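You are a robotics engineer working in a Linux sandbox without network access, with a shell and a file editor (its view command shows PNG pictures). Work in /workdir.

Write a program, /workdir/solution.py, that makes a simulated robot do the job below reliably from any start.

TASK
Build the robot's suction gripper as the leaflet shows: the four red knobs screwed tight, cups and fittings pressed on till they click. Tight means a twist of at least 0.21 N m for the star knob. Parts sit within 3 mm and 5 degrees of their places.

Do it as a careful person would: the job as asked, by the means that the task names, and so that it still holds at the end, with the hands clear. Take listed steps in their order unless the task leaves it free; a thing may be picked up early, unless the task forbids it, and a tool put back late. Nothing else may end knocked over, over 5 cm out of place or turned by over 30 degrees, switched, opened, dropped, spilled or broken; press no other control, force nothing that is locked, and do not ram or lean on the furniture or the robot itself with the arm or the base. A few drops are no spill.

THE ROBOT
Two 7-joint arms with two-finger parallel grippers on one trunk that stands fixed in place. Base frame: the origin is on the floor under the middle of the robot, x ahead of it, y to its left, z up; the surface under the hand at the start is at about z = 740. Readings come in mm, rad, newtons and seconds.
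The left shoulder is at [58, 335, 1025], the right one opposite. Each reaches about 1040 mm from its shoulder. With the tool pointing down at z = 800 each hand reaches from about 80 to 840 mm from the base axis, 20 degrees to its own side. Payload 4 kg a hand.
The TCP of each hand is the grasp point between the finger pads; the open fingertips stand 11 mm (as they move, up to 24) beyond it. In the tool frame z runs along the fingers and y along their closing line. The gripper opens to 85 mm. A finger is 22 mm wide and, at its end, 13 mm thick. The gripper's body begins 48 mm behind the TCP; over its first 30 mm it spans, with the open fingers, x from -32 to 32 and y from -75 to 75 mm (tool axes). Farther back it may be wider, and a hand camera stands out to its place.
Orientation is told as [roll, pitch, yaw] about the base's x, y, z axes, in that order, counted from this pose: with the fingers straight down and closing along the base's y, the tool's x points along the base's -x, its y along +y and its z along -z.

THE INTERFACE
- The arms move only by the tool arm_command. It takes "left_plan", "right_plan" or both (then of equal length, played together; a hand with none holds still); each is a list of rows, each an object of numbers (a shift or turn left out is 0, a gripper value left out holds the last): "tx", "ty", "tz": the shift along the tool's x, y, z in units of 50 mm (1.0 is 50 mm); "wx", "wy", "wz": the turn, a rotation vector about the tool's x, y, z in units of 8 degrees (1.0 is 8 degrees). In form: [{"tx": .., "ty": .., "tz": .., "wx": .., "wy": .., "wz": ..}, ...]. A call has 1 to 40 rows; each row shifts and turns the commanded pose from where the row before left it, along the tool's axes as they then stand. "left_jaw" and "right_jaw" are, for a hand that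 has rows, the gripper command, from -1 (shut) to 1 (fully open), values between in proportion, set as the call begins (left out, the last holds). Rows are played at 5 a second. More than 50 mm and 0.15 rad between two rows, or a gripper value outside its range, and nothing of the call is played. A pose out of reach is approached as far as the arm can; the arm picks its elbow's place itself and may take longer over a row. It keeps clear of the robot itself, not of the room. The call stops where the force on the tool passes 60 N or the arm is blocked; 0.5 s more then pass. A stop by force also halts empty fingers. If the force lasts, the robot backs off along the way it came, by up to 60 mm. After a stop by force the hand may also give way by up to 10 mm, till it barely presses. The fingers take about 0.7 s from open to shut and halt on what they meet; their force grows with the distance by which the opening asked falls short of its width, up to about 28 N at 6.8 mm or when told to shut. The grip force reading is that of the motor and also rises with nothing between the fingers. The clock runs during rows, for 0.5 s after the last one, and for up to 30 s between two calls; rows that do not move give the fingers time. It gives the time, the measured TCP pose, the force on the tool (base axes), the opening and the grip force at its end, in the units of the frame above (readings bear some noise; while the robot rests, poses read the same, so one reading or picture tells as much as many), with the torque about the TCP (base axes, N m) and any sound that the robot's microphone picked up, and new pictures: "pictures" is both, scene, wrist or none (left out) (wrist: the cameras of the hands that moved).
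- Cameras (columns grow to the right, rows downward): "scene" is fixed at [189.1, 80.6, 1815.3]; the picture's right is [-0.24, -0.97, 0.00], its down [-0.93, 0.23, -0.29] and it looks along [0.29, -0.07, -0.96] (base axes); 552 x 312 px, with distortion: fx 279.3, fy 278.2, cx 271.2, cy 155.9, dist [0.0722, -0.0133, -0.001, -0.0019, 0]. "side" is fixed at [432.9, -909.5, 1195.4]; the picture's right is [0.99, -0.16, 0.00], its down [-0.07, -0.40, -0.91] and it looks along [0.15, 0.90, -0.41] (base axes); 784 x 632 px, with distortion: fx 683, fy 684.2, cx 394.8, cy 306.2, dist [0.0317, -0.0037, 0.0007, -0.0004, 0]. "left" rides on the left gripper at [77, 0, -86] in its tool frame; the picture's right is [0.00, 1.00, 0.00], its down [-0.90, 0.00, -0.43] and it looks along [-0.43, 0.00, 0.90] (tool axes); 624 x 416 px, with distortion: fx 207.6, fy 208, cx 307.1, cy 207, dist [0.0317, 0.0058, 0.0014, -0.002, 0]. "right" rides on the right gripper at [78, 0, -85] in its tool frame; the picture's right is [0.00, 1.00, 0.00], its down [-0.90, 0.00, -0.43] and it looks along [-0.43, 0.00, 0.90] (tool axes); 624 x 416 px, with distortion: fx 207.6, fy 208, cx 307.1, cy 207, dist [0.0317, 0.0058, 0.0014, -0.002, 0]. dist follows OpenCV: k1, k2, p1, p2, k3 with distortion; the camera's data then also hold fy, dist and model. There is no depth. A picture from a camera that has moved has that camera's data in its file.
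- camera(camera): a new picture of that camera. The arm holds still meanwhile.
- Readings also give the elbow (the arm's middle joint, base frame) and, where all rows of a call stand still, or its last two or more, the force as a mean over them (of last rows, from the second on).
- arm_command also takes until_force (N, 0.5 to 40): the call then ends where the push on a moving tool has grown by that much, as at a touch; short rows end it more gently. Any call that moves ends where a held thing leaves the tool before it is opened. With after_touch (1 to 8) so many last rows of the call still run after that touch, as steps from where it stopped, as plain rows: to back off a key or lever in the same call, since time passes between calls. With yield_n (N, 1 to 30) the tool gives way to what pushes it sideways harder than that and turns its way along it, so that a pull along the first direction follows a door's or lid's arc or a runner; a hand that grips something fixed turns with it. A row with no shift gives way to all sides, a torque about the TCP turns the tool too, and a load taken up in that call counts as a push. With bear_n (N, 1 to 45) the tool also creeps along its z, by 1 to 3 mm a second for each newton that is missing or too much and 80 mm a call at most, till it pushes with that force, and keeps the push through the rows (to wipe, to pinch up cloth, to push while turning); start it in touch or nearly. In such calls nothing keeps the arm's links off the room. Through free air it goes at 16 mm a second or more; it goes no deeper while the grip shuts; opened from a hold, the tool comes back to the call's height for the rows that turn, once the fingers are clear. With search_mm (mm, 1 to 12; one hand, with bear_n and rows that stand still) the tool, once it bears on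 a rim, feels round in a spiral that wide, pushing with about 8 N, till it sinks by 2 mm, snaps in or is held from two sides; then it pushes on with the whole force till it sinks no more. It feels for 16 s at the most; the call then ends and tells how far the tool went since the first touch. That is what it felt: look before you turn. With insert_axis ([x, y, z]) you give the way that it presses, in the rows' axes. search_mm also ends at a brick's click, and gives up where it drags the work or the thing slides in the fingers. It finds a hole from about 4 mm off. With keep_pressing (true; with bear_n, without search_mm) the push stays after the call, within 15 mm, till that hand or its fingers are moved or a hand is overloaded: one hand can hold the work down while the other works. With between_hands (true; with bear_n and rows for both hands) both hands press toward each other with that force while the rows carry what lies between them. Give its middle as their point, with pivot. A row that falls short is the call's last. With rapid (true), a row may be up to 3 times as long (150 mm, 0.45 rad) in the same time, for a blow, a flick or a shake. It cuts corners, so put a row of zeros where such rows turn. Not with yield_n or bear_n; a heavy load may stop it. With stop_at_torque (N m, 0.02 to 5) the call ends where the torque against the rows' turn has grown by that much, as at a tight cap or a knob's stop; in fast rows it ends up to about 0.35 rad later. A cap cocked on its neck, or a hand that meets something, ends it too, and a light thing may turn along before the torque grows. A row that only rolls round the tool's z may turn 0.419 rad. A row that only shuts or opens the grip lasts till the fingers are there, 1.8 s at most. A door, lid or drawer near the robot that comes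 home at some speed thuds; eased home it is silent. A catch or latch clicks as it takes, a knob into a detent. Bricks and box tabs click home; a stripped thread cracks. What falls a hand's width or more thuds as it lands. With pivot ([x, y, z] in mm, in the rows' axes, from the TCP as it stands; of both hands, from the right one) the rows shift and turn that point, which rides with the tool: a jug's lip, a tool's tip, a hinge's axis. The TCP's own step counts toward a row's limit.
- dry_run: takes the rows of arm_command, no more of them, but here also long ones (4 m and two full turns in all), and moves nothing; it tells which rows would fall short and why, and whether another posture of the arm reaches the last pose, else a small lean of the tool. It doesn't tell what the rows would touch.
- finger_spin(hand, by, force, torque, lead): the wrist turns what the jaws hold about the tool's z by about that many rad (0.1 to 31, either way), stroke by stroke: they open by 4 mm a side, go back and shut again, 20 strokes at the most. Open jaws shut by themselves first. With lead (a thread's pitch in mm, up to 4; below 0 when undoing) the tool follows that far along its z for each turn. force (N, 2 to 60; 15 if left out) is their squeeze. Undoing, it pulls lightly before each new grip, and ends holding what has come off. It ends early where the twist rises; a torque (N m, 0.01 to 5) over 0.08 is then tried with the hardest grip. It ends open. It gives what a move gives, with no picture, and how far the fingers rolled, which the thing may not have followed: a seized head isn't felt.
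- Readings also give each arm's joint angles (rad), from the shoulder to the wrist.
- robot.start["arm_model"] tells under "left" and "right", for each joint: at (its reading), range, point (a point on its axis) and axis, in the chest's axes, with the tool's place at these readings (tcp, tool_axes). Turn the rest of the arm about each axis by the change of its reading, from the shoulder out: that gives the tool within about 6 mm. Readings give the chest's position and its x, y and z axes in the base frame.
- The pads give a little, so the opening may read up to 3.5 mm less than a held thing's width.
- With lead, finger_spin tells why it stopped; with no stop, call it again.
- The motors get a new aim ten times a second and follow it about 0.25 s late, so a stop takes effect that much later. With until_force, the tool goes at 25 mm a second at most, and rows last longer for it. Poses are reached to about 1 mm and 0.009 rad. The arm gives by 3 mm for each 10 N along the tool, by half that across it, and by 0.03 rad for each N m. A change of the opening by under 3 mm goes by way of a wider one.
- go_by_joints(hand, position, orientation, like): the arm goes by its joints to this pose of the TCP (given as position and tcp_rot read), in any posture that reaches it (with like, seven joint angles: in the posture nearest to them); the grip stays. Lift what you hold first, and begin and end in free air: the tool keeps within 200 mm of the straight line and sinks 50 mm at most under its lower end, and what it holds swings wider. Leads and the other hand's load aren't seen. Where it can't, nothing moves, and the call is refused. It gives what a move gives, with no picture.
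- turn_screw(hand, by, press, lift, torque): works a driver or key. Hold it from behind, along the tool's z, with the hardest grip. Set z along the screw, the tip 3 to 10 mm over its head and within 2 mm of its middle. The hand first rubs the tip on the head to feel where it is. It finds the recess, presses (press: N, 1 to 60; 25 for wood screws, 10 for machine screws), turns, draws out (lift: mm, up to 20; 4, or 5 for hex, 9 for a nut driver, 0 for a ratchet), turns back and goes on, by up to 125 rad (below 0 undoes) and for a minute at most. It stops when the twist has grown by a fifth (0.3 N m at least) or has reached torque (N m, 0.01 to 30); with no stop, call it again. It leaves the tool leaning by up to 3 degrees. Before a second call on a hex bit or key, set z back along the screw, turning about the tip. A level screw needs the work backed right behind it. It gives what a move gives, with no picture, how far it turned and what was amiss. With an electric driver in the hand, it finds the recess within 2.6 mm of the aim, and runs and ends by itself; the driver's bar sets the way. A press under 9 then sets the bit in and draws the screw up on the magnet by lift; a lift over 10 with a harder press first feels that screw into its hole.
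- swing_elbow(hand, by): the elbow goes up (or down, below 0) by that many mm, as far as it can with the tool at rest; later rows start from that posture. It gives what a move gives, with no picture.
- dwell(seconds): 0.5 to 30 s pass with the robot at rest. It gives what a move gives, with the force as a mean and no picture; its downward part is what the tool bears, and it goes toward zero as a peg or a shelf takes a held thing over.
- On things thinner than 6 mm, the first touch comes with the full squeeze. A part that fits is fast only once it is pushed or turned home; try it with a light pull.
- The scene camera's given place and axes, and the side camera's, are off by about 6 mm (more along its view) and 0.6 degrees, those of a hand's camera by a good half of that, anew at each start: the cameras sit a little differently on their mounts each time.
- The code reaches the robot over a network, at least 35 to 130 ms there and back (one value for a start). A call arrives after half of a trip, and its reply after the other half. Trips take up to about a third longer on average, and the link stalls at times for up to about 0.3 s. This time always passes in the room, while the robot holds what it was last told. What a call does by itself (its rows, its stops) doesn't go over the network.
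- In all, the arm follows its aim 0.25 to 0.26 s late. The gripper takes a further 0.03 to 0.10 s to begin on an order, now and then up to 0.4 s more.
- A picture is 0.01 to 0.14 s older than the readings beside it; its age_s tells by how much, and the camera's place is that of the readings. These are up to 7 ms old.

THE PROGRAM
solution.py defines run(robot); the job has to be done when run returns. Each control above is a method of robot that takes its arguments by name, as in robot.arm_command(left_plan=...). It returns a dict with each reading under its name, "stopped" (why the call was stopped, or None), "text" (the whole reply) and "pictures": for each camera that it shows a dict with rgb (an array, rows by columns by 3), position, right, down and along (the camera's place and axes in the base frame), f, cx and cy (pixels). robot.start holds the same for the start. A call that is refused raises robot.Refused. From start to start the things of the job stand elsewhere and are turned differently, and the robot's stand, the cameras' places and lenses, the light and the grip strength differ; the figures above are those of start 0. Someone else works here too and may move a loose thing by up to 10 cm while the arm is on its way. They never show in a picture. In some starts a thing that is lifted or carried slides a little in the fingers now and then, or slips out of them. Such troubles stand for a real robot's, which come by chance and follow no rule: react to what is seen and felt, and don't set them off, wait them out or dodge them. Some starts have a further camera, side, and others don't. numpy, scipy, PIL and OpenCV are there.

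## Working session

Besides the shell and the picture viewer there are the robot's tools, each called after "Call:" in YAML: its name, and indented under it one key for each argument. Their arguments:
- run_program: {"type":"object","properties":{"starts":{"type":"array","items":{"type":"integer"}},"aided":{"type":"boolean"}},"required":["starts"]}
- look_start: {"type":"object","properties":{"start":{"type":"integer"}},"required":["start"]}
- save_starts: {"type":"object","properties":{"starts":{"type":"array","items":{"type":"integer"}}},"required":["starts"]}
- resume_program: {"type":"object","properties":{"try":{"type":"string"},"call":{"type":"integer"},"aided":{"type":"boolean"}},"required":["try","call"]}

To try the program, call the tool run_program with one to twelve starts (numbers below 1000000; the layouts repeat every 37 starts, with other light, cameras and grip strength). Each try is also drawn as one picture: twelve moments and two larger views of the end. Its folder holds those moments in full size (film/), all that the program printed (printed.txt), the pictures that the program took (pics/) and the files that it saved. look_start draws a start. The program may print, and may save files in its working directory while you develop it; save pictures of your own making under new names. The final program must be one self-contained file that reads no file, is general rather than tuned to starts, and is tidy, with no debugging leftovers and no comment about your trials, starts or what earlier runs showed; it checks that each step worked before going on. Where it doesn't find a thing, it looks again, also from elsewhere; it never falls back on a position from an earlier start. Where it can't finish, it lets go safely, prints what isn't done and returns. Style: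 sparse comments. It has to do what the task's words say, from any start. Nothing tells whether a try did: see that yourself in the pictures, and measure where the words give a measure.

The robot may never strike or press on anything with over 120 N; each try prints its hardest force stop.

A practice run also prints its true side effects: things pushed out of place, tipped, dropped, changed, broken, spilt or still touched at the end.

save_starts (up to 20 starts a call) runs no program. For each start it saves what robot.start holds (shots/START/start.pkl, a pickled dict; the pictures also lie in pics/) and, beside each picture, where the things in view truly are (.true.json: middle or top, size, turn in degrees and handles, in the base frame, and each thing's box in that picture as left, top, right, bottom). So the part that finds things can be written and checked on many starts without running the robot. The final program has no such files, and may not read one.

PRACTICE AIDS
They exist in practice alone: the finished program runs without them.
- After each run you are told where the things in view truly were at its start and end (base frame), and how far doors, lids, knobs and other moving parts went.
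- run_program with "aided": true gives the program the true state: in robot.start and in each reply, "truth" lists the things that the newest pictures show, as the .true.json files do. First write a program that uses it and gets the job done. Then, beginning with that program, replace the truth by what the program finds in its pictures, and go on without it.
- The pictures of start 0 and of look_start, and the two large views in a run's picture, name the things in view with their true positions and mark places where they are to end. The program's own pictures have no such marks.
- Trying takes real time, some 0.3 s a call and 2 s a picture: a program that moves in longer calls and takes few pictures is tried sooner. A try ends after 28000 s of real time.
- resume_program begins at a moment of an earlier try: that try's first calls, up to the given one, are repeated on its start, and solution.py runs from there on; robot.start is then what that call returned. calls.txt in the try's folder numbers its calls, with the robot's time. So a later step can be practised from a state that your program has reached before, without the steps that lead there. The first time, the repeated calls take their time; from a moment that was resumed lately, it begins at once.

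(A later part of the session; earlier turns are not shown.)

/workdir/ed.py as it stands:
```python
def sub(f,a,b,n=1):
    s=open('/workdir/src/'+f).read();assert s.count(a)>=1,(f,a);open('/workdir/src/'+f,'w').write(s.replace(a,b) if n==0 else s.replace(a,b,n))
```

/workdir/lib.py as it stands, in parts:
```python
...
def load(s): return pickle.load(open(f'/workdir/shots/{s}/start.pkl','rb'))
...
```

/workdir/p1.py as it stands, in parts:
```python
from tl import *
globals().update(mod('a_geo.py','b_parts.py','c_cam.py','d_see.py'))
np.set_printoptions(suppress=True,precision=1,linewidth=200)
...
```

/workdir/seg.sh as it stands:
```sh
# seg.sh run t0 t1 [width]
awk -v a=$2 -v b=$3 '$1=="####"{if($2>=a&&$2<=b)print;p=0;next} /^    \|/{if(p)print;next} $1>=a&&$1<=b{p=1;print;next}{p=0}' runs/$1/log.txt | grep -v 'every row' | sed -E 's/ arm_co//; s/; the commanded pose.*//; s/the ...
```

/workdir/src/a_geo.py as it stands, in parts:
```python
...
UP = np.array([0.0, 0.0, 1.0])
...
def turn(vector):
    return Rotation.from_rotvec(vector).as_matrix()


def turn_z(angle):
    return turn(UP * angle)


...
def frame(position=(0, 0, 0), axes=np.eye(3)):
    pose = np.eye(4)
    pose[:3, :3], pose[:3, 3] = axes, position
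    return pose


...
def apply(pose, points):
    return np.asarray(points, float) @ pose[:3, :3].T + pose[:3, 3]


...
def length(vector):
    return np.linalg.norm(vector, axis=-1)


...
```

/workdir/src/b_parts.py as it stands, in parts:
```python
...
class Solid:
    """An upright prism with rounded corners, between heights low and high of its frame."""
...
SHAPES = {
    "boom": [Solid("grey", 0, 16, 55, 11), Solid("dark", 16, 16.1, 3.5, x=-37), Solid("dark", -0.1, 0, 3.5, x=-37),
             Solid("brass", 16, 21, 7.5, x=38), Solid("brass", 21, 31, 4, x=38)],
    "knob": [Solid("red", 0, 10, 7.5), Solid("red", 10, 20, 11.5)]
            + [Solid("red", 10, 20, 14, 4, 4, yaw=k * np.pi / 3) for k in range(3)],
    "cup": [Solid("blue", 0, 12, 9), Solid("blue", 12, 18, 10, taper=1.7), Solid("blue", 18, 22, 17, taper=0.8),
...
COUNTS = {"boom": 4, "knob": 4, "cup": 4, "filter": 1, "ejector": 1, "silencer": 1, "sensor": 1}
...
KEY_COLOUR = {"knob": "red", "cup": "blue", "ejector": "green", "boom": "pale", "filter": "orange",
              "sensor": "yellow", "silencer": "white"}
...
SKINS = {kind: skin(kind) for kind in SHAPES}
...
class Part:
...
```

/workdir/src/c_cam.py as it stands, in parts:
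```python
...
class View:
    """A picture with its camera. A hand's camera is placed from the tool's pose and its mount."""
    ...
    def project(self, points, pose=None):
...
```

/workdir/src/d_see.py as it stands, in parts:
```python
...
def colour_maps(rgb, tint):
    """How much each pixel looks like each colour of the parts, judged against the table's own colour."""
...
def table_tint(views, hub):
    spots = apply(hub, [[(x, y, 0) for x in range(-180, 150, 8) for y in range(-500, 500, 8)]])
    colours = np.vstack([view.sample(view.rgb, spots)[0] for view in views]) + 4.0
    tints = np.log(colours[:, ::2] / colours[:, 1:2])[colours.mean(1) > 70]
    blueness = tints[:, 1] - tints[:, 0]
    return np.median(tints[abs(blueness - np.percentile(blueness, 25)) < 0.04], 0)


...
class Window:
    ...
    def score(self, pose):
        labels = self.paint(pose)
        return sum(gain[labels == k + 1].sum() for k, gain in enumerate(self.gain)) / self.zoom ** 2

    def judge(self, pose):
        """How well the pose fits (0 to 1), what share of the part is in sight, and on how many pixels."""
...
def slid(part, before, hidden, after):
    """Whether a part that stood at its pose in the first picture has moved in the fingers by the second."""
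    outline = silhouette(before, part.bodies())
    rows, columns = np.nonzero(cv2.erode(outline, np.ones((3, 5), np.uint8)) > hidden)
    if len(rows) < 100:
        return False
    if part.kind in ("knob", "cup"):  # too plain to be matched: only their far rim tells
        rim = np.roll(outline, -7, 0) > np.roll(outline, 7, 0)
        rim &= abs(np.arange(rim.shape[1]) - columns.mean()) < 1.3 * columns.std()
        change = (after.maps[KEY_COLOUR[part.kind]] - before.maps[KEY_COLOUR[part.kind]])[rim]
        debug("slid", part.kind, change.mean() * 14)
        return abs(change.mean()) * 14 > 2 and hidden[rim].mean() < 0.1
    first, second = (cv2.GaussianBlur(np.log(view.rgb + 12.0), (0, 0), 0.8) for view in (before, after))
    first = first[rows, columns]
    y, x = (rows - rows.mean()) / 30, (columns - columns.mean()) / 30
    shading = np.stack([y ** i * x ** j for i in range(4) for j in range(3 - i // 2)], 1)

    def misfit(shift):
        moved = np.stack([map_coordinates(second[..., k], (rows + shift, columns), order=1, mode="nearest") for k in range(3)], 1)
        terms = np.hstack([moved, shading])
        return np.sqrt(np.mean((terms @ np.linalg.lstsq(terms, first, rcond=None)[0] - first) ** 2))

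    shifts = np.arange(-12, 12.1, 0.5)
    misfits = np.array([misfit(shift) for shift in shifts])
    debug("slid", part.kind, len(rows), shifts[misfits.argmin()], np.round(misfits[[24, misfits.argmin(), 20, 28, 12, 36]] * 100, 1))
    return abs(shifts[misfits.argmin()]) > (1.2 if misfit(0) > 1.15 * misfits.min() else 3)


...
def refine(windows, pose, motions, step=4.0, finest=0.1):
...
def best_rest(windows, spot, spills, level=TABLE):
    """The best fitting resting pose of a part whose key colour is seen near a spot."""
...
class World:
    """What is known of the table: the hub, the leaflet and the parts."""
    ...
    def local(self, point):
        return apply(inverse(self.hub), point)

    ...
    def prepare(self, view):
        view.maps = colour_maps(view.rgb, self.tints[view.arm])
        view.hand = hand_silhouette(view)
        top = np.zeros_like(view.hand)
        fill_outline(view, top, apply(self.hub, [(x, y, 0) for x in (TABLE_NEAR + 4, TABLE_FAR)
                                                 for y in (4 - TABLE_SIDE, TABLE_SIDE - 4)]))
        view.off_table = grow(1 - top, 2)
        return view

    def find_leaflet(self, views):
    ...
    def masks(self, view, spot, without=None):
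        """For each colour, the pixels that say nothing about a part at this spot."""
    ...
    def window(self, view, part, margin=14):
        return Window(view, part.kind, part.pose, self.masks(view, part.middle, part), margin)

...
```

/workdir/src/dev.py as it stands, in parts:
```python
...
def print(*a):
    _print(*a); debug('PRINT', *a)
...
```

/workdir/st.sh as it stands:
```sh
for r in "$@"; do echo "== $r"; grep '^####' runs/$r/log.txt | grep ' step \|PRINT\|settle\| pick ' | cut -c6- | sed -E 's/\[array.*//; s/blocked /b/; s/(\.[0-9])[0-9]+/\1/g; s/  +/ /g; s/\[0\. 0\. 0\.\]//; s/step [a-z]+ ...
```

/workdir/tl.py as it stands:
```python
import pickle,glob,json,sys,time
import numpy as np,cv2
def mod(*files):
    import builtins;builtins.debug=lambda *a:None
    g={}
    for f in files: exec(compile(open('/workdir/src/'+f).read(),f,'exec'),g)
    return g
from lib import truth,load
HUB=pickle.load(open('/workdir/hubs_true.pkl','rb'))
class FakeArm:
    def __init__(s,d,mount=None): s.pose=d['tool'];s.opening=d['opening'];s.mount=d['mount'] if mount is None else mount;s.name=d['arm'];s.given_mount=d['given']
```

```bash
cd /workdir; kill -- -$(cat /tmp/bash_jobs.1000/f19ac1f40177/pid); free -m; cat /sys/fs/cgroup/memory.max; cat o1.txt; python - <<'E'
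from ed import sub
sub('d_see.py','''        view.maps = colour_maps(view.rgb, self.tints[view.arm])''','''        view.maps = {colour: image.astype(np.float16) for colour, image in colour_maps(view.rgb, self.tints[view.arm]).items()}''')
sub('d_see.py','''        change = (after.maps[KEY_COLOUR[part.kind]] - before.maps[KEY_COLOUR[part.kind]])[rim]''','''        change = (after.maps[KEY_COLOUR[part.kind]] - before.maps[KEY_COLOUR[part.kind]])[rim].astype(float)''')
E
grep -h in-hand runs/021_*/log.txt | grep match | awk '{print $4,$6}' | sort | awk '{if($1!=k){printf "\n%s:",$1;k=$1} printf " %s",$2}END{print ""}'
```

```text
               total        used        free      shared  buff/cache   available
Mem:            3987         323        3526          13         356        3664
Swap:              0           0           0
start58 boom 48 median 1284 match [0.6000000238418579, 0.6570000112056732, 0.7699999809265137] [(243.0, 6.0, 1.8, 0.6899999976158142, 0.6299999952316284), (448.0, 21.0, 0.8, 0.6000000238418579, 0.5299999713897705), (632.0, 1.0, 1.9, 0.6899999976158142, 0.6200000047683716), (640.0, 1.0, 1.9, 0.6200000047683716, 0.5299999713897705)]
start58 ejector 6 median 240 match [0.7400000095367432, 0.7599999904632568, 0.8100000023841858] [(11.0, 68.0, 1.4, 0.7799999713897705, 0.7799999713897705), (54.0, 16.0, 1.5, 0.7400000095367432, 0.7200000286102295), (216.0, 41.0, 0.6, 0.7900000214576721, 0.75), (240.0, 47.0, 0.8, 0.9100000262260437, 0.8700000047683716)]
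start38 boom 16 median 1473 match [0.75, 0.7699999809265137, 0.8550000190734863] [(847.0, 44.0, 0.9, 0.9200000166893005, 0.7699999809265137), (866.0, 32.0, 1.0, 0.8899999856948853, 0.7300000190734863), (874.0, 40.0, 0.9, 0.9200000166893005, 0.7599999904632568), (876.0, 36.0, 1.0, 0.8899999856948853, 0.7200000286102295)]

boom: 0.52 0.69 0.73 0.76 0.85 0.86 0.87 0.88 0.88 0.88 0.88 0.89 0.89 0.89 0.89 0.91 0.91 0.91 0.92 0.92 0.92 0.93 0.93 0.93 0.93 0.93 0.93 0.93 0.93 0.94 0.94 0.94 0.94 0.95 0.95 0.95
cup: 0.88 0.92 0.96 0.96 0.96 0.97 0.97 0.97 0.97 0.97 0.97 0.98 0.98 0.98 0.98 0.98 0.98 0.98 0.98 0.98 0.98 0.98 0.98 0.98 0.98 0.98 0.98 0.98 0.98 0.98 0.99 0.99
ejector: 0.69 0.69 0.80 0.80 0.80 0.81 0.82 0.83 0.84 0.84 0.84 0.85 0.85 0.86 0.87 0.88 0.88 0.93
filter: 0.61 0.72 0.76 0.79 0.81 0.82 0.83 0.97
knob: 0.00 0.93 0.94 0.94 0.94 0.94 0.95 0.95 0.95 0.95 0.95 0.96 0.96 0.96 0.96 0.96 0.96 0.97 0.97 0.97 0.97 0.97 0.97 0.97 0.97 0.97 0.97 0.97 0.97 0.97 0.97 0.97 0.97 0.97 0.97 0.98 0.98 0.98 0.98
sensor: 0.00 0.92 0.92 0.94 0.95 0.95
silencer: 0.53 0.58 0.60 0.63 0.68 0.70 0.73 0.79 0.79 0.81 0.82 0.82 0.82 0.82 0.83bash: kill: (-5560) - No such process
cat: /sys/fs/cgroup/memory.max: No such file or directory
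```

```bash
cd /workdir; grep '^####' runs/021_start38/log.txt | awk '$2>1000' | grep 'touch\|press\|PRINT\|mounted\|truth' | cut -c6-150 | sed 's/  */ /g' | awk 'NR<14 || NR>62' | head -60
```

```text
1012 truth-in-hand (tool axes) [ 0.01 -0.08 0.1 ]
1018 touch [ 0.46 -0.3 0.2 ] [-1.9 0.3 0.7]
1022 mounted cup [ 0.96 1. 1744.17]
1041 truth-in-hand (tool axes) [-0.13 -0.45 0.2 ]
1047 touch [-1.3 0.8 -0. ] [-0.9 2. -2.4]
1052 mounted cup [ 0.92 1. 1796.33]
1070 truth-in-hand (tool axes) [-0.13 0.28 -0.01]
1075 touch [-0.07 -0.16 -0. ] [-1. -2. -0.1]
1080 mounted cup [ 0.97 1. 1747.82]
1099 truth-in-hand (tool axes) [ 1.24 0.3 -0.39]
1105 touch [-0.14 -0.79 9.2 ] [-1.2 1.2 0.5]
1107 press [-0.44 -0.09 0.2 ] ['heard: snap']
1112 mounted filter [ 0.74 0.03 53.23]
1652 truth-in-hand (tool axes) [ 0.66 -0.2 -0.35]
1683 truth-in-hand (tool axes) [ 0.67 -0.17 0.45]
1689 touch [-0.67 0.17 8.71] [ 0.2 -0.5 0.5]
1706 press [-0.37 -1.33 8.01] []
1707 PRINT the ejector did not click; trying again.
1712 truth-in-hand (tool axes) [ 1.22 0.3 -0.65]
1736 truth-in-hand (tool axes) [ 0.38 0.41 -0.59]
1741 touch [-0.42 -0.1 8.54] [ 0.7 -0.6 -0.3]
1758 press [ 0.38 -2.4 8.04] []
1760 PRINT the ejector did not click; trying again.
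1765 truth-in-hand (tool axes) [ 0.34 0.36 -0.71]
1795 truth-in-hand (tool axes) [-1.4 0.32 0.06]
1800 touch [-0.75 0.45 8.96] [0.1 0.2 0.4]
1818 press [-2.35 7.65 1.86] []
1820 press [-1.95 7.55 1.36] []
1827 mounted ejector [ 0.69 0.93 1987.73]
1847 truth-in-hand (tool axes) [-0.1 -0.35 -0.4 ]
1852 touch [ 0.08 -0.65 12. ] [0.5 0. 1.7]
1869 press [0.68 0.45 9.9 ] []
1870 PRINT the silencer did not click; trying again.
1875 truth-in-hand (tool axes) [ 0.34 0.23 -0.5 ]
1898 truth-in-hand (tool axes) [-1. 0.33 -0.6 ]
1903 touch [ 0.8 0.09 12.2 ] [-0.5 1. 0.4]
1920 press [ 2.5 0.19 10.1 ] []
1922 PRINT the silencer did not click; trying again.
1926 truth-in-hand (tool axes) [-0.87 0.1 0.2 ]
1957 truth-in-hand (tool axes) [-1.48 0.26 -0.2 ]
1963 touch [ 0.38 -0.05 12.09] [ 0.6 -0.6 1.1]
1980 press [ 1.68 0.65 10.09] []
1981 PRINT the silencer did not click; trying again.
1985 truth-in-hand (tool axes) [-0.84 -0.2 0.19]
2009 truth-in-hand (tool axes) [-0.77 -0.23 0.1 ]
2014 touch [ 0.07 0.28 12. ] [ 0.7 -1.1 2.3]
2032 press [-4.03 -2.42 10.6 ] []
2033 PRINT the silencer did not click; trying again.
2037 truth-in-hand (tool axes) [-0.97 0.2 -0.39]
2066 truth-in-hand (tool axes) [-1.46 -0.34 -0.19]
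2071 touch [-0.84 -1.45 11.71] [0.1 0.5 1.3]
2089 press [-2.64 0.05 10.21] []
2090 PRINT the silencer did not click; trying again.
2094 truth-in-hand (tool axes) [-1.53 -0.32 0.01]
2117 truth-in-hand (tool axes) [-1.31 0.18 0.41]
2123 touch [ 0.37 -0.53 -3.09] [ 0.5 -1.1 -0.6]
2141 press [ 1.47 0.07 -22.29] []
2143 press [ 2.47 -0.03 -25.39] []
2151 mounted silencer [0. 0. 0.]
2171 truth-in-hand (tool axes) [ 0.62 -0.55 -0.12]
```

```bash
cd /workdir; N=60 sh st.sh 021_start44 | awk '$1>640' | head -16;  N=70 sh st.sh 021_start64 | tail -26; N=70 sh st.sh 021_start49 | awk '$1>1000'; N=70 sh st.sh 021_start62 | awk '$1<420'
```

```text
== 021_start44
780 > knob [ 15.2 249.1 10. ] b0 | knob left 0.1/0
803 PRINT forget knob [ 15.2 249.6 10. ]
803 PRINT the knob slipped out of the fingers.
822 PRINT found knob [185.8 132. 12.6] 0.5
834 settle knob 1975.8 1977.8 2040.4 [0. 0. 1.] [ 0.0 -0.2 0.9] 
834 > knob [186.3 130.6 10. ] b1 | knob left 1.2/20
852 PRINT the knob was not gripped.
870 settle knob 1786.4 1762.1 1816.7 [0. 0. 1.] [ 0.1 -0.1 0.9] 
870 > knob [186.6 131. 10. ] b1 | knob left 1.5/10
886 PRINT the knob was not gripped.
900 settle knob 1985.5 1880.8 2021.6 [0. 0. 1.] [ 0.1 -0.1 0.9] 
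900 > knob [187.5 131.8 10. ] b1 | knob left 1.6/20
916 PRINT the knob was not gripped.
936 settle knob 1822.4 1845.4 1904.1 [0. 0. 1.] [ 0.1 -0.3 0.9] 
936 > knob [188.0 133.3 10. ] b1 | knob left 1.6/20
1263 > silencer [ 98.6 -225.2 19. ] b0 | silencer left 0.0/0
1276 PRINT the silencer was not gripped.
1295 settle silencer 1149.1 1149.1 1674.3 [ 0. 1. -0.0] [0.0 0.9 0.1] 
1295 > silencer [ 72.3 -188.6 19.9] b1 | silencer left 3.2/11
1316 PRINT the silencer was not gripped.
1325 settle silencer 874.2 530.5 937.9 [0. 0. 1.] [0.0 0.1 0.9] 
1325 > silencer [ 92.0 -216.3 19. ] b0 | silencer left 0.0/0
1366 PRINT the silencer did not click.
1383 > silencer [ -2.5 -240. 19. ] b0 | silencer right 0.0/0
1397 PRINT the silencer was not gripped.
1405 settle silencer 837.7 529.7 924.6 [0. 0. 1.] [-0.2 -0.0 0.9] 
1405 > silencer [ -3.5 -235.3 19. ] b0 | silencer right 0.0/0
1420 PRINT the silencer was not gripped.
1435 settle silencer 770.4 770.4 951.4 [ 0. 1. -0.0] [0.4 0.7 0.4] 
1435 > silencer [ -15.1 -222.7 18.2] b1 | silencer right 2.2/21
1447 PRINT the silencer was not gripped.
1458 settle silencer 747.0 747.0 1414.0 [ 0. 1. -0.0] [0.4 0.8 0.1] 
1458 > silencer [ -32.6 -186. 19.8] b1 | silencer right 2.5/42
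1485 PRINT forget silencer [ -34.7 -275.5 19. ]
1494 PRINT found silencer [ 37.6 -203.3 8.7] 0.2
1506 settle silencer 1296.7 1296.7 1358.7 [ 0. 1. -0.0] [0.0 1. 0.0] 
1506 > silencer [ 37.8 -205.0 8.7] b1 | silencer right 5.6/21
1535 > silencer [ 40.4 -224.5 19. ] b0 | silencer right 0.0/0
1562 > sensor [ 49.5 -456.7 23.5 ] b0 | sensor right 0.0/0
1597 PRINT The gripper is built.
1597 PRINT real 2071 sim 1597 cpu 87
== 021_start49
1006 PRINT forget filter [ 59.6 -141.7 21. ]
1022 PRINT found filter [ 59.9 -142.4 21. ] 0.1
1033 settle filter 566.8 -10.7 576.8 [0. 0. 1.] [0.0 0.0 1. ] 
1033 > cup [191.6 78.5 15. ] b0 | cup left 1.2/11
1068 > cup [186.2 -85.1 15. ] b0 | cup right 1.4/0
1105 > cup [-125.6 -1.0 15. ] b0 | cup right 0.2/0
1136 > cup [ 76.7 -202.4 15. ] b0 | cup right 0.3/0
1167 > filter [ 59.0 -143.4 21. ] b0 | filter right 1.2/0
1185 PRINT forget filter [ 59.8 -143.6 21. ]
1185 PRINT the filter slipped out of the fingers.
1193 PRINT found filter [ -10.2 -104.3 13.8] 0.1
1203 settle filter 944.1 944.1 1005.6 [0. 1. 0.] [ 0.0 0.9 -0.1] 
1203 > filter [ -10.6 -104.5 13.8] b1 | filter right 3.3/40
1225 PRINT forget filter [ -10.1 -105.0 13.8]
1225 PRINT the filter slipped out of the fingers.
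1234 PRINT found filter [ -34.0 -294.1 13.8] 0.2
1241 settle filter 1419.5 1419.5 1429.2 [0. 1. 0.] [0.0 1. 0.0] 
1241 > filter [ -33.8 -293.3 13.8] b1 | filter left 3.2/40
1282 > filter [ -6.3 -275.6 21. ] b0
1282 PRINT there is no clear way for the arm.
1282 > filter [ -6.3 -275.6 21. ] b0
1282 PRINT there is no clear way for the arm.
1290 > filter [ -6.3 -275.6 21. ] b0 | filter right 0.1/0
1325 > ejector [ -94.5 -211.7 20.5 ] b0 | ejector right 2.9/0
1356 > silencer [ 186.4 -261.9 19. ] b0 | silencer right 0.0/0
1386 > sensor [-142.8 -372.3 23.5 ] b0 | sensor right 0.0/0
1419 PRINT The gripper is built.
1419 PRINT real 1822 sim 1419 cpu 82
110 > knob [212.9 68.3 10. ] b5 | knob left 1.1/20
164 > knob [-108.3 135.5 10. ] b4 | knob left 0.2/0
187 > cup [ -81.5 -129.3 15. ] b3 | cup right 0.4/0
221 > cup [-97.8 25.0 15. ] b2 | cup right 2.3/30
262 > knob [97.4 57.3 10. ] b1 | boom left 1.6/0
330 settle knob 1962.8 1768.5 1964.8 [0. 0. 1.] [ 0.0 -0.0 1. ] 
330 > knob [123.5 59.8 10. ] b1 | knob right 0.3/0
365 > boom [175.6 301.3 9.4] b0 | boom left 1.2/0
402 > boom [ 56.6 325.9 9.4 ] b0 | boom left 7.0/23
```

```bash
cd /workdir; cat > q7.py <<'E'
from p1 import *
def kindof(n): return next((k for k in COUNTS if k in n),None)
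class Lazy:
    def __init__(s,r):
        s.r=r;s.m=pickle.load(open(f'runs/{r}/mounts.pkl','rb'));s.arms={};s.n=len(glob.glob(f'runs/{r}/v[0-9]*.pkl'));s.w=None
    def __len__(s): return s.n
    def __getitem__(s,i):
        if isinstance(i,slice): return [s[k] for k in range(s.n)[i]]
        if i>=s.n: raise IndexError
        d=pickle.load(open(f'runs/{s.r}/v{i:03d}.pkl','rb'));a=s.arms.setdefault(d['arm'],FakeArm(d,s.m[d['arm']]));a.pose=d['tool'];a.opening=d['opening']
        v=View(d['pic'],a);return s.w.prepare(v) if s.w else v
def setup(r):
    V=Lazy(r);hub=pickle.load(open(f'runs/{r}/hub.pkl','rb'));w=World(hub);S=V[:16 if len(V.m)>1 else 11]
    for a in V.arms.values(): w.tints[a]=table_tint([v for v in S if v.arm is a],hub)
    for v in S: w.prepare(v)
    w.find_leaflet(S);V.w=w;return V,w
def true_parts(r,i,old=()):
    d=pickle.load(open(f'runs/{r}/v{i:03d}.pkl','rb'));P=[]
    for t in d['truth']:
        k=kindof(t['name'])
        if k:
            p=Part(k,frame(np.array(t['centre'])-UP*SKINS[k][:,2].max()/2,turn_z(np.radians(t['yaw']))));p.mounted=t['centre'][2]>800;p.tilt=t['tilt'];P.append(p)
    return P
def vat(r,t):
    n=0
    for l in open(f'runs/{r}/log.txt'):
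        f=l.split()
        if l[0].isdigit():
            if "'pictures'" in l and float(f[0])<=t+.6: n=int(f[-1][1:])
    return n
E
cat > q8.py <<'E'
# q8.py run,time,kind ... : crop, colour maps
from q7 import *
out=[];S={}
for a in sys.argv[1:]:
    r,t,k=a.split(',')[:3];i=int(t[1:]) if t[0]=='v' else vat(r,float(t))
    if r not in S: S[r]=setup(r)
    V,w=S[r];v=V[i];w.parts=true_parts(r,i)
    p=min([p for p in w.parts if p.kind==k],key=lambda p:length(p.middle-v.tool[:3,3]))
    cx,cy=v.project(p.middle).astype(int);c=KEY_COLOUR[k]
    m=v.maps[c].astype(float);u=w.masks(v,p.middle,p)('dark');dk=v.maps['dark'].astype(float)
    crop=lambda im:cv2.resize(np.pad(im,((90,90),(90,90),(0,0)))[cy+45:cy+135,cx+45:cx+135],None,fx=2.3,fy=2.3,interpolation=cv2.INTER_NEAREST)
    out.append(np.vstack([crop(v.rgb[:,:,::-1]),crop(np.stack([u*120,m*255,dk*255],2).astype(np.uint8))]))
    print(a,i,w.local(p.middle),p.tilt,np.round(w.window(v,p).judge(p.pose),2).tolist(),w.tints[v.arm].round(2).tolist())
while len(out)%6: out.append(out[0]*0)
cv2.imwrite('v/a.png',np.vstack([np.hstack(out[k:k+6]) for k in range(0,len(out),6)]))
E
python q8.py 021_start72,238,filter 021_start72,255,filter 021_start72,287,filter 021_start49,1006,filter 021_start49,1033,filter 021_start49,1175,filter 021_start64,1250,silencer 021_start64,1259,silencer 021_start64,1263,silencer 021_start64,1272,silencer 021_start64,1393,silencer 021_start64,1405,silencer
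```

```text
021_start72,238,filter 28 [95.3 91.8 21. ] 0 [0.18, 0.7, 719.71] [0.02, -0.09]
021_start72,255,filter 31 [95.3 91.8 21. ] 0 [0.34, 0.82, 997.91] [0.02, -0.09]
021_start72,287,filter 37 [95.3 91.8 21. ] 0 [0.19, 0.77, 906.24] [0.02, -0.09]
021_start49,1006,filter 69 [  59.4 -144.1   21. ] 0 [0.24, 1.0, 1331.23] [0.01, -0.13]
021_start49,1033,filter 74 [  59.4 -144.1   21. ] 0 [0.63, 1.0, 1408.65] [0.01, -0.13]
021_start49,1175,filter 91 [  59.4 -144.1   21. ] 0 [0.65, 1.0, 1408.81] [0.01, -0.13]
021_start64,1250,silencer 100 [  19.9 -214.    19. ] 0 [0.8, 1.0, 699.28] [-0.02, -0.05]
021_start64,1259,silencer 101 [  19.9 -214.    19. ] 0 [0.74, 0.52, 526.04] [-0.02, -0.05]
021_start64,1263,silencer 102 [  19.9 -214.    19. ] 0 [0.76, 1.0, 1231.72] [-0.02, -0.05]
021_start64,1272,silencer 103 [  19.9 -214.    19. ] 0 [0.58, 0.28, 185.08] [-0.02, -0.05]
021_start64,1393,silencer 114 [  38.  -205.1    9. ] 91 [0.59, 1.0, 476.67] [0.04, -0.1]
021_start64,1405,silencer 116 [  38.  -205.1    9. ] 91 [0.41, 0.87, 855.73] [0.04, -0.1]
```

View /workdir/v/a.png

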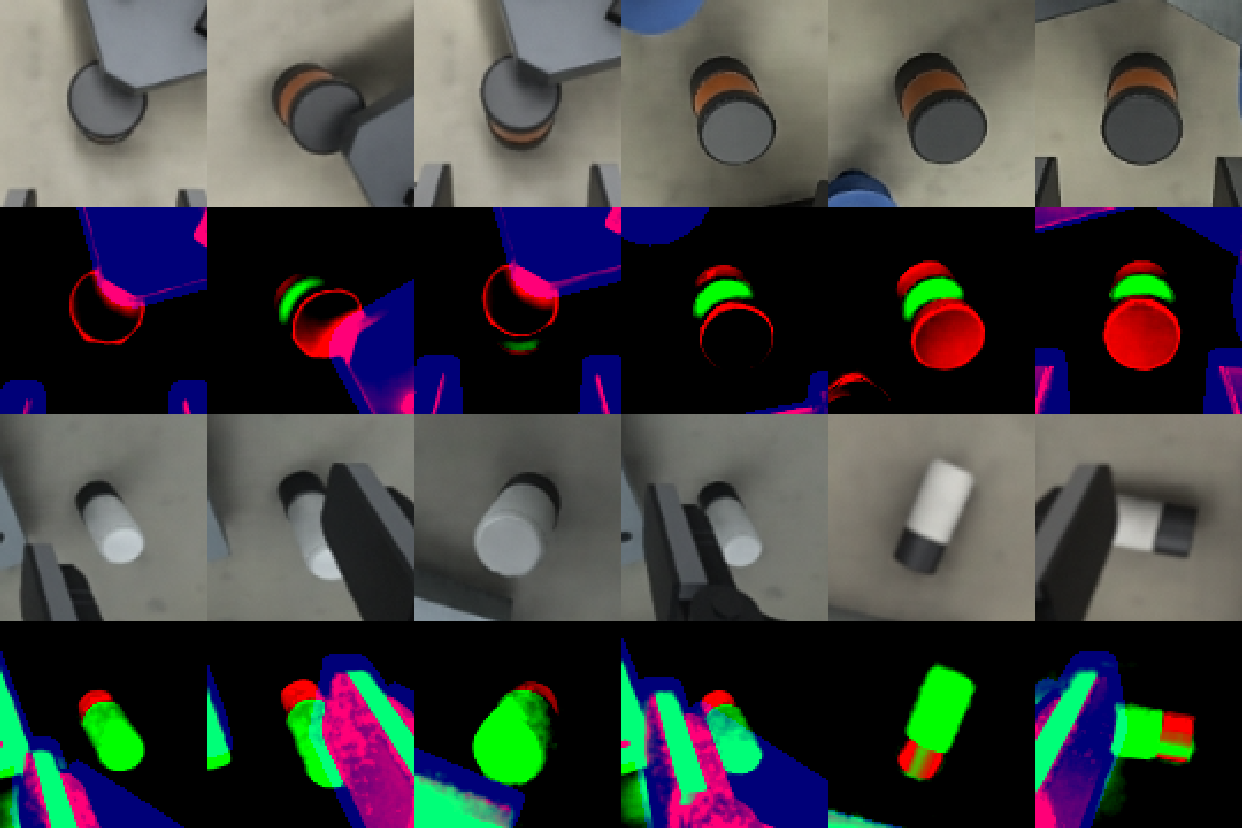

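```bash
cd /workdir; python q8.py 021_start44,822,knob 021_start44,829,knob 021_start44,834,knob 021_start44,844,knob 021_start44,865,knob 021_start44,870,knob 021_start64,240,cup 021_start64,246,cup 021_start58,848,cup 021_start58,854,cup 021_start64,1055,cup 021_start64,1076,cup; sh seg.sh 021_start44 845 852 150;  sh seg.sh 021_start49 1178 1186 150; sh seg.sh 021_start49 1218 1226 150
```

```text
021_start44,822,knob 56 [53.2 52.9 86. ] 0 [0.0, 0.0, 0.0] [0.01, -0.12]
021_start44,829,knob 57 [185.4 128.6  14. ] 90 [0.68, 1.0, 1601.3] [0.01, -0.12]
021_start44,834,knob 58 [185.4 128.6  14. ] 90 [0.75, 1.0, 897.94] [0.01, -0.12]
021_start44,844,knob 59 [185.4 128.6  14. ] 90 [0.74, 1.0, 726.24] [0.01, -0.12]
021_start44,865,knob 60 [186.4 128.6  14. ] 90 [0.67, 1.0, 1136.15] [0.01, -0.12]
021_start44,870,knob 61 [186.4 128.6  14. ] 90 [0.82, 1.0, 967.78] [0.01, -0.12]
021_start64,240,cup 33 [ 114.5 -112.5   15. ] 59 [0.63, 1.0, 1797.96] [-0.02, -0.05]
021_start64,246,cup 34 [ 114.5 -112.5   15. ] 59 [0.68, 1.0, 2203.47] [-0.02, -0.05]
021_start58,848,cup 88 [215.8 134.4  15. ] 59 [0.61, 1.0, 2676.28] [0.06, -0.14]
021_start58,854,cup 89 [215.8 134.4  15. ] 59 [0.59, 1.0, 1923.19] [0.06, -0.14]
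021_start64,1055,cup 77 [ 102.2 -160.4   15. ] 60 [0.73, 0.86, 1531.39] [0.04, -0.1]
021_start64,1076,cup 79 [ 102.2 -161.4   15. ] 60 [0.65, 0.98, 2409.45] [0.04, -0.1]
847.1 l n5 {'until_force': 6} p[789.6,129.0,775.4] r[-0.002,0.351,-3.128] F[-0.1,0.2,-0.7] Tz0.04 w36.9 v60
848.3 l n1 {'left_jaw': -1.0} p[789.2,128.2,775.9] r[-0.002,0.351,-3.128] F[-0.1,0.2,0.3] Tz-0.02 w20.1 v60
849.2 l n1 {'left_jaw': -0.13} p[789.2,128.2,775.8] r[-0.002,0.351,-3.128] F[0.8,-0.8,1.1] Tz0.0 w37.3 v60
852.0 l n6 {'until_force': 6} p[770.1,128.4,827.9] r[-0.002,0.351,-3.128] F[0.3,0.2,-0.6] Tz-0.02 w37.3 v60
#### 852 PRINT the knob was not gripped; trying again.
1178.5 r n2 {'pictures': 'wrist'} p[620.4,-194.0,773.7] r[0.003,0.004,-1.831] F[0.4,-0.2,-0.3] Tz0.0 w27.4 v92
#### 1178 in-hand filter match 0.76 [-0.41  0.   -0.  ] miss [ 0.42 -0.78  0.9 ]
1180.2 r n2 {'until_force': 8} p[620.1,-193.6,794.4] r[0.003,0.004,-1.831] F[-0.1,0.5,0.9] Tz0.03 w27.4 v93
1183.4 r n15 {} p[539.4,-94.3,888.5] r[0.005,-0.003,-1.95] F[-0.1,-0.9,-1.3] Tz0.02 w0.1 v93
    | stopped in row 12 : the held thing left the tool
1184.6 r n1 {'right_jaw': -0.01} p[539.4,-94.2,889.0] r[0.005,-0.002,-1.95] F[0.4,0.0,-0.4] Tz-0.01 w42.9 v93
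#### 1185 PRINT forget filter [  59.82 -143.6    21.  ]
#### 1185 PRINT the filter slipped out of the fingers; trying again.
1218.3 r n2 {'until_force': 8} p[548.8,-182.3,775.5] r[-0.002,0.696,-1.625] F[-0.3,-0.7,-1.0] Tz-0.01 w27.6 v98
1219.7 r n2 {'until_force': 8} p[549.0,-182.7,795.8] r[0.0,0.695,-1.625] F[-0.1,0.3,-0.4] Tz0.01 w27.6 v98
1223.8 r n25 {} p[545.2,-266.0,846.4] r[-0.375,-0.127,-2.131] F[-0.4,-0.8,0.7] Tz0.03 w0.0 v98
    | stopped in row 15 : the held thing left the tool
1225.0 r n1 {'right_jaw': -0.11} p[545.2,-266.1,846.3] r[-0.375,-0.127,-2.131] F[-0.4,-0.4,0.2] Tz-0.01 w38.0 v98
#### 1225 PRINT forget filter [ -10.16 -105.03   13.83]
#### 1225 PRINT the filter slipped out of the fingers; trying again.
```

View /workdir/v/a.png

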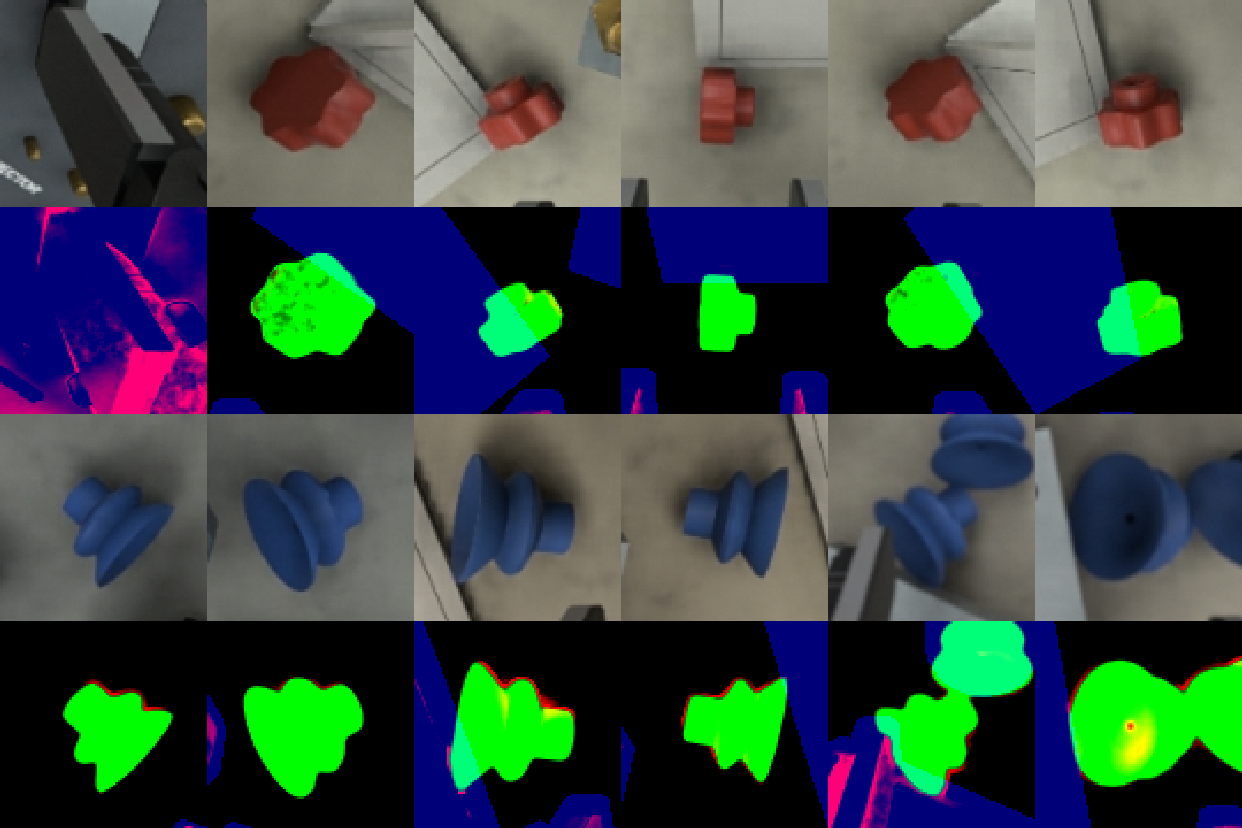

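```bash
cd /workdir; cat > q15.py <<'E'
from q7 import *
V,w=setup('021_start44');w.parts=true_parts('021_start44',59)
p=min([p for p in w.parts if p.kind=='knob'],key=lambda p:length(w.local(p.middle)[:2]-[185,128]));c=apply(p.pose,(0,0,10))
vs=[V[i] for i in (57,58,59,60,61)]
for h in (7,8,9,10):
  for r in (7,7.5,8):
    SHAPES['knob']=[Solid("red", 0, h, r), Solid("red", h, 20, 11.5)]+ [Solid("red", h, 20, 14, 4, 4, yaw=k * np.pi / 3) for k in range(3)]
    W=[w.window(v,p,24) for v in vs];best=(0,)
    if h==7 and r==7:
      for yaw in np.radians(np.arange(0,360,30)):
        for sp in (0,.52):
            A=turn_z(yaw)@turn([np.pi/2,0,0])@turn_z(sp);P=frame(c-A@[0,0,10],A)
            best=max(best,(sum(x.score(P) for x in W),P),key=lambda a:a[0])
      P0=best[1]
    s,P=refine(W,P0,np.diag([1,1,1,.05,.05,.05]));s,P=refine(W,P,np.diag([1,1,1,.05,.05,.05]),1.5)
    print(h,r,round(s),w.local(apply(P,(0,0,10))),P[2,:3].round(2).tolist(),[round(float(x.judge(P)[0]),2) for x in W])
print('upright',best_rest(W,p.middle,[(0,0)])[0],'spill',best_rest(W,p.middle,[(90,0)])[0])
E
python q15.py; sh seg.sh 021_start64 604 657 130 | grep -v "n1 {}" | head -24;  sh seg.sh 021_start58 600 614 150
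```

```text
7 7 4710 [186.2 128.7  14.6] [0.28, 0.96, 0.02] [0.93, 0.95, 0.95, 0.94, 0.94]
7 7.5 4730 [186.2 128.8  14.5] [0.29, 0.96, 0.03] [0.93, 0.96, 0.94, 0.94, 0.95]
7 8 4726 [186.4 128.9  14.5] [0.27, 0.96, 0.04] [0.93, 0.96, 0.93, 0.94, 0.95]
8 7 4699 [186.2 128.6  14.9] [0.29, 0.96, 0.02] [0.93, 0.96, 0.95, 0.94, 0.94]
8 7.5 4714 [186.2 128.7  14.7] [0.28, 0.96, 0.04] [0.93, 0.96, 0.94, 0.95, 0.94]
8 8 4717 [186.2 128.8  14.7] [0.28, 0.96, 0.06] [0.93, 0.96, 0.93, 0.94, 0.95]
9 7 4638 [186.2 128.5  15.1] [0.28, 0.96, 0.07] [0.93, 0.95, 0.93, 0.95, 0.92]
9 7.5 4655 [186.3 128.6  14.9] [0.28, 0.96, 0.06] [0.93, 0.95, 0.93, 0.95, 0.93]
9 8 4655 [186.2 128.7  14.9] [0.27, 0.96, 0.07] [0.93, 0.95, 0.92, 0.94, 0.94]
10 7 4549 [186.1 128.5  15.3] [0.27, 0.96, 0.08] [0.92, 0.93, 0.91, 0.94, 0.9]
10 7.5 4572 [186.2 128.6  15.1] [0.27, 0.96, 0.09] [0.92, 0.93, 0.91, 0.93, 0.91]
10 8 4571 [186.2 128.6  15.1] [0.29, 0.95, 0.09] [0.92, 0.93, 0.91, 0.93, 0.92]
upright 4185.688780001959 spill 4197.750667958085
604.8 l n2 {'pictures': 'wrist'} p[360.2,421.2,771.2] r[-0.003,-0.005,2.878] F[0.5,0.2,0.0] Tz0.01 w28.2 v52
#### 605 in-hand knob match 0.97 [ 0.28 -0.   -0.  ] miss [ 0.4  -0.25 -0.67]
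606.4 l n2 {'until_force': 8} p[360.8,421.9,792.0] r[-0.003,-0.003,2.878] F[0.5,1.0,-0.3] Tz0.01 w28.2 v53
609.6 l n13 {} p[355.2,154.2,873.5] r[0.0,0.0,-1.833] F[0.1,0.0,-0.8] Tz-0.06 w28.2 v53
610.6 l n2 {'pictures': 'wrist'} p[355.0,154.0,873.6] r[0.003,0.0,-1.827] F[-0.1,-0.5,0.2] Tz-0.05 w28.2 v53
#### 611 slid knob -0.9491826971929074
#### 611 truth-in-hand (tool axes) [-1.64  0.19  0.4 ]
611.7 l n2 {'until_force': 5} p[357.5,150.2,864.2] r[0.003,0.0,-1.827] F[0.7,0.3,-0.3] Tz-0.01 w28.2 v54
612.5 l n1 {'until_force': 5} p[357.5,150.0,861.6] r[0.005,-0.002,-1.827] F[0.8,0.7,-1.0] Tz0.0 w28.2 v54
613.3 l n1 {'until_force': 5} p[357.8,150.9,859.1] r[0.005,0.0,-1.827] F[-1.3,0.1,-0.7] Tz-0.03 w28.2 v54
615.3 l n3 {'until_force': 3} p[356.6,152.7,854.8] r[0.005,0.0,-1.827] F[0.8,-0.4,-0.2] Tz-0.01 w28.2 v54
    | stopped in row 3 : TOUCH
#### 615 touch [0.14 0.69 1.6 ] [ 0.8 -0.4 -0.2]
618.0 l n3 {'until_force': 3} p[357.3,153.2,855.1] r[-0.005,-0.004,-1.827] F[0.5,0.5,-0.1] Tz0.02 w28.2 v54
    | stopped in row 3 : TOUCH
#### 618 touch [0.84 1.19 1.9 ] [ 0.5  0.5 -0.1]
620.7 l n3 {'until_force': 3} p[356.6,153.4,854.8] r[0.004,0.0,-1.828] F[0.4,0.4,0.6] Tz0.02 w28.2 v54
    | stopped in row 3 : TOUCH
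#### 621 touch [0.14 1.39 1.6 ] [0.4 0.4 0.6]
623.4 l n3 {'until_force': 3} p[356.4,153.2,854.4] r[0.004,0.0,-1.828] F[0.7,0.4,0.5] Tz0.05 w28.2 v54
    | stopped in row 3 : TOUCH
#### 623 touch [-0.06  1.19  1.2 ] [0.7 0.4 0.5]
626.1 l n3 {'until_force': 3} p[356.2,152.0,855.6] r[0.005,0.0,-1.828] F[2.0,0.4,-1.2] Tz0.02 w28.2 v54
    | stopped in row 3 : TOUCH
600.8 l n22 {} p[523.4,-87.4,873.9] r[0.004,0.0,0.798] F[-0.1,-0.5,-1.6] Tz-0.02 w22.1 v71
601.7 l n2 {'pictures': 'wrist'} p[523.7,-87.2,874.2] r[0.004,0.0,0.798] F[-0.4,0.2,-1.8] Tz0.02 w22.1 v71
#### 602 slid boom 4667 0.5 [20.7 20.6 23.4 22.  24.7 26.3]
#### 602 truth-in-hand (tool axes) [-1.13  0.34  0.74]
603.1 l n2 {'until_force': 5} p[524.2,-88.1,865.3] r[-0.004,0.002,0.791] F[-0.1,0.6,-1.4] Tz0.02 w22.1 v72
603.9 l n1 {'until_force': 5} p[524.2,-88.2,862.4] r[-0.003,0.002,0.792] F[0.2,0.1,-1.2] Tz-0.03 w22.1 v72
604.6 l n1 {'until_force': 5} p[525.1,-87.6,859.2] r[-0.003,0.002,0.792] F[-0.2,0.2,-0.8] Tz0.02 w22.1 v72
605.4 l n1 {} p[524.0,-88.1,858.6] r[-0.003,0.002,0.79] F[-0.4,0.5,-1.4] Tz-0.01 w22.1 v72
606.8 l n10 {'until_force': 5} p[524.4,-88.0,855.4] r[-0.002,-0.002,0.792] F[0.0,1.2,-0.8] Tz0.02 w22.1 v72
    | stopped in row 4 : TOUCH
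#### 607 touch [ 0.74 -0.29 23.43] [ 0.   1.2 -0.8]
610.2 l n5 {'bear_n': 9,'search_mm': 4} p[522.7,-89.0,835.0] r[0.002,-0.005,0.803] F[-0.7,0.9,0.6] Tz0.0 w22.1 v72
    | the left tool went since the first touch: [-0.4,0.2,-16.4]
    | stopped in row 5 : it sank and bears again,or is held from two sides
610.9 l n1 {} p[522.5,-88.8,835.0] r[0.004,-0.004,0.796] F[-1.5,0.5,-0.4] Tz0.04 w22.1 v72
612.1 l n2 {'until_force': 6} p[522.5,-88.8,834.9] r[0.002,-0.003,0.794] F[-1.3,0.0,0.6] Tz0.05 w22.1 v72
    | stopped in row 2 : TOUCH
#### 612 touch [-1.16 -1.09  2.93] [-1.3  0.   0.6]
#### 614 PRINT the boom did not go onto its stud; trying again.
```

```bash
cd /workdir; grep 'PRINT the' runs/021_start62/log.txt; t=$(grep 'was stopped' runs/021_start62/log.txt | grep PRINT | awk '{print $2}'); sh seg.sh 021_start62 $((t-12)) $((t+1)) 260; echo; for r in runs/021_*; do grep '^####' $r/log.txt | awk '/ step /{k=$5} / touch /{if(k=="knob"){gsub(/[][]/," ");printf "%s(%s,%s) ",$6,$4,$5}} /mounted knob|did not go/{if(k=="knob")printf "| "}END{print ""}' | cut -c1-420; done
```

```text
#### 654 PRINT the arm cannot take any of the planned grips; trying again.
#### 949 PRINT the arm was stopped on its way; trying again.
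939.9 finger r n0 {'hand': 'right','by': 12,'force': 20,'torque': 0.29,'lead': 1} p[506.7,-47.2,844.6] r[-0.007,-0.002,2.388] F[-0.5,-0.5,0.1] Tz-0.01 w41.8 v71
    | fingers rolled: 4.206
    | strokes: 5
    | stopped: the twist at the wrist rose to the torque asked for
940.7 r n1 {'right_jaw': -0.04} p[506.7,-47.2,844.6] r[-0.007,-0.002,2.388] F[-0.1,0.6,-0.7] Tz-0.01 w41.8 v71
942.5 r n3 {'until_force': 8} p[506.9,-48.3,874.7] r[-0.007,-0.002,2.388] F[-0.1,-0.2,0.7] Tz0.0 w41.8 v71
943.3 r n1 {} p[505.0,-48.5,899.6] r[-0.009,0.0,2.388] F[-0.5,-0.9,0.7] Tz0.01 w41.8 v71
944.3 r n2 {'pictures': 'wrist'} p[504.9,-48.3,898.9] r[-0.007,-0.002,2.388] F[0.3,-0.7,0.1] Tz0.02 w41.8 v71
#### 944 mounted knob [  0.82   1.   858.58]
#### 944 step knob knob [215.26 -98.54  10.  ] blocked 0
949.1 r n13 {} p[772.6,-198.5,847.4] r[-0.002,0.005,-2.888] F[0.8,-0.4,0.3] Tz0.0 w41.8 v72
    | right hand out of reach,approached as far as the arm can: row 13 (row 13: joint 4 at its end (1 is at the shoulder); short by 11.0 mm and 0.0 rad)
#### 949 PRINT the arm was stopped on its way; trying again.
#### 949 step knob knob [215.26 -98.54  10.  ] blocked 0

-0.2(-0.76,0.55) | 0.28(0.15,0.66) | 0.1(-0.6,0.24) | 0.(-0.,0.02) | 
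-0.2(0.17,-0.15) | -0.1(-0.31,-0.) | -0.19(-0.12,0.46) | 
0.3(0.35,0.62) | -0.1(-0.46,-0.14) | -0.1(0.2,0.87) | 0.2(-0.22,0.76) | 
0.2(0.28,0.64) | 0.19(-0.87,-0.17) | 1.3(-0.36,0.05) 1.6(0.54,0.15) 2.4(0.34,0.45) 2.4(-0.76,0.55) 1.9(-0.86,0.15) 2.7(-1.16,0.05) 2.4(-0.46,0.05) 2.4(-0.16,0.25) 2.3(-0.16,0.55) 2.3(-0.26,1.15) 1.9(-0.56,1.25) 2.4(-1.26,0.85) 3.9(-3.26,-0.65) 3.4(-1.46,-0.15) 3.4(-1.16,-0.25) 3.3(-0.86,0.15) | 0.5(0.33,1.2) | 0.2(-0.33,0.66) | 
-0.2(0.46,-0.34) | 0.1(-0.28,-0.42) | -0.(0.03,0.21) | 0.1(-0.3,0.3) | 
0.1(0.3,0.71) | -0.4(0.14,0.11) | 1.6(0.14,0.69) 1.9(0.84,1.19) 1.6(0.14,1.39) 1.2(-0.06,1.19) 2.4(-0.26,-0.01) 2.5(-0.26,-0.61) 1.9(0.54,-0.31) 3.5(2.84,-0.41) 3.7(2.04,1.39) 3.8(0.84,2.49) 3.8(-1.06,2.19) 3.6(-2.06,1.09) 3.5(-2.46,-0.01) 2.3(0.34,-0.11) 4.2(0.54,-2.51) 4.2(2.34,-1.61) | -0.2(0.57,1.2) | 2.11(-0.19,0.71) 0.31(0.21,0.41) | 
-0.1(0.,-0.4) | 0.1(-0.06,0.34) | -0.1(-0.47,0.25) | -0.5(-0.17,0.27) | 
```

```bash
cd /workdir; python - <<'E'
import glob,re
for r in sorted(glob.glob('runs/021_*')):
    k=None;snap=0;out=[]
    for l in open(r+'/log.txt'):
        if l.startswith('####') and ' step ' in l: k=l.split()[4];snap=0
        if 'heard' in l and l.startswith('    |'): snap+=('snap' in l or 'click' in l)
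        if l.startswith('####') and ' mounted ' in l and k not in('boom','knob'): out.append(k[:3]+str(snap))
    print(r,out)
E
grep -h 'heard' runs/021_*/log.txt | grep '^    |' | sort | uniq -c; grep -h 'stopped' runs/021_*/log.txt | grep '^    |' | sed -E 's/[0-9]+/N/g' | cut -c1-120 | sort | uniq -c; N=70 sh st.sh 021_start38 | grep -B2 -A3 'not gripped'
```

```text
runs/021_start38 ['cup1', 'cup1', 'cup1', 'cup1', 'fil1', 'eje0', 'sil0', 'sen1']
runs/021_start44 []
runs/021_start49 ['cup1', 'cup1', 'cup1', 'cup1', 'fil1', 'eje1', 'sil1', 'sen1']
runs/021_start58 ['cup0', 'cup1', 'cup1']
runs/021_start62 ['cup1', 'cup1', 'cup1', 'cup1', 'fil1', 'eje1', 'sil1', 'sen1']
runs/021_start64 ['cup1', 'cup0', 'cup1', 'cup1', 'fil1', 'eje1', 'sil1', 'sen1']
runs/021_start70 ['cup1', 'cup1', 'cup1', 'cup1', 'fil1', 'eje1', 'sil1', 'sen1']
runs/021_start72 []
     38     | heard: snap
      1     | heard: snap, pop
      1     | heard: thud
      9     | stopped in row N (left hand): it sank and bears again, or is held from two sides; the commanded pose is now the me
    137     | stopped in row N (left hand): the force on the tool changed by as much as was asked; the commanded pose now lies o
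      1     | stopped in row N (left hand): the held thing left the tool; the commanded pose is now the measured one
     10     | stopped in row N (right hand): it sank and bears again, or is held from two sides; the commanded pose is now the m
     86     | stopped in row N (right hand): the force on the tool changed by as much as was asked; the commanded pose now lies 
      2     | stopped in row N (right hand): the held thing left the tool; the commanded pose is now the measured one
     27     | stopped: the twist at the wrist rose to the torque asked for
650 > knob [-185.9 174.2 10. ] b0 | knob left 0.1/0
785 > knob [ 72.8 307.7 10. ] b0 | knob left 0.0/0
802 PRINT the knob was not gripped.
806 PRINT forget knob [ 71.8 307.5 10. ]
815 PRINT found knob [ 2.9 234.4 10. ] 0.4
825 settle knob 1450.1 1335.8 1453.7 [0. 0. 1.] [ 0.0 -0.0 1. ] 
```

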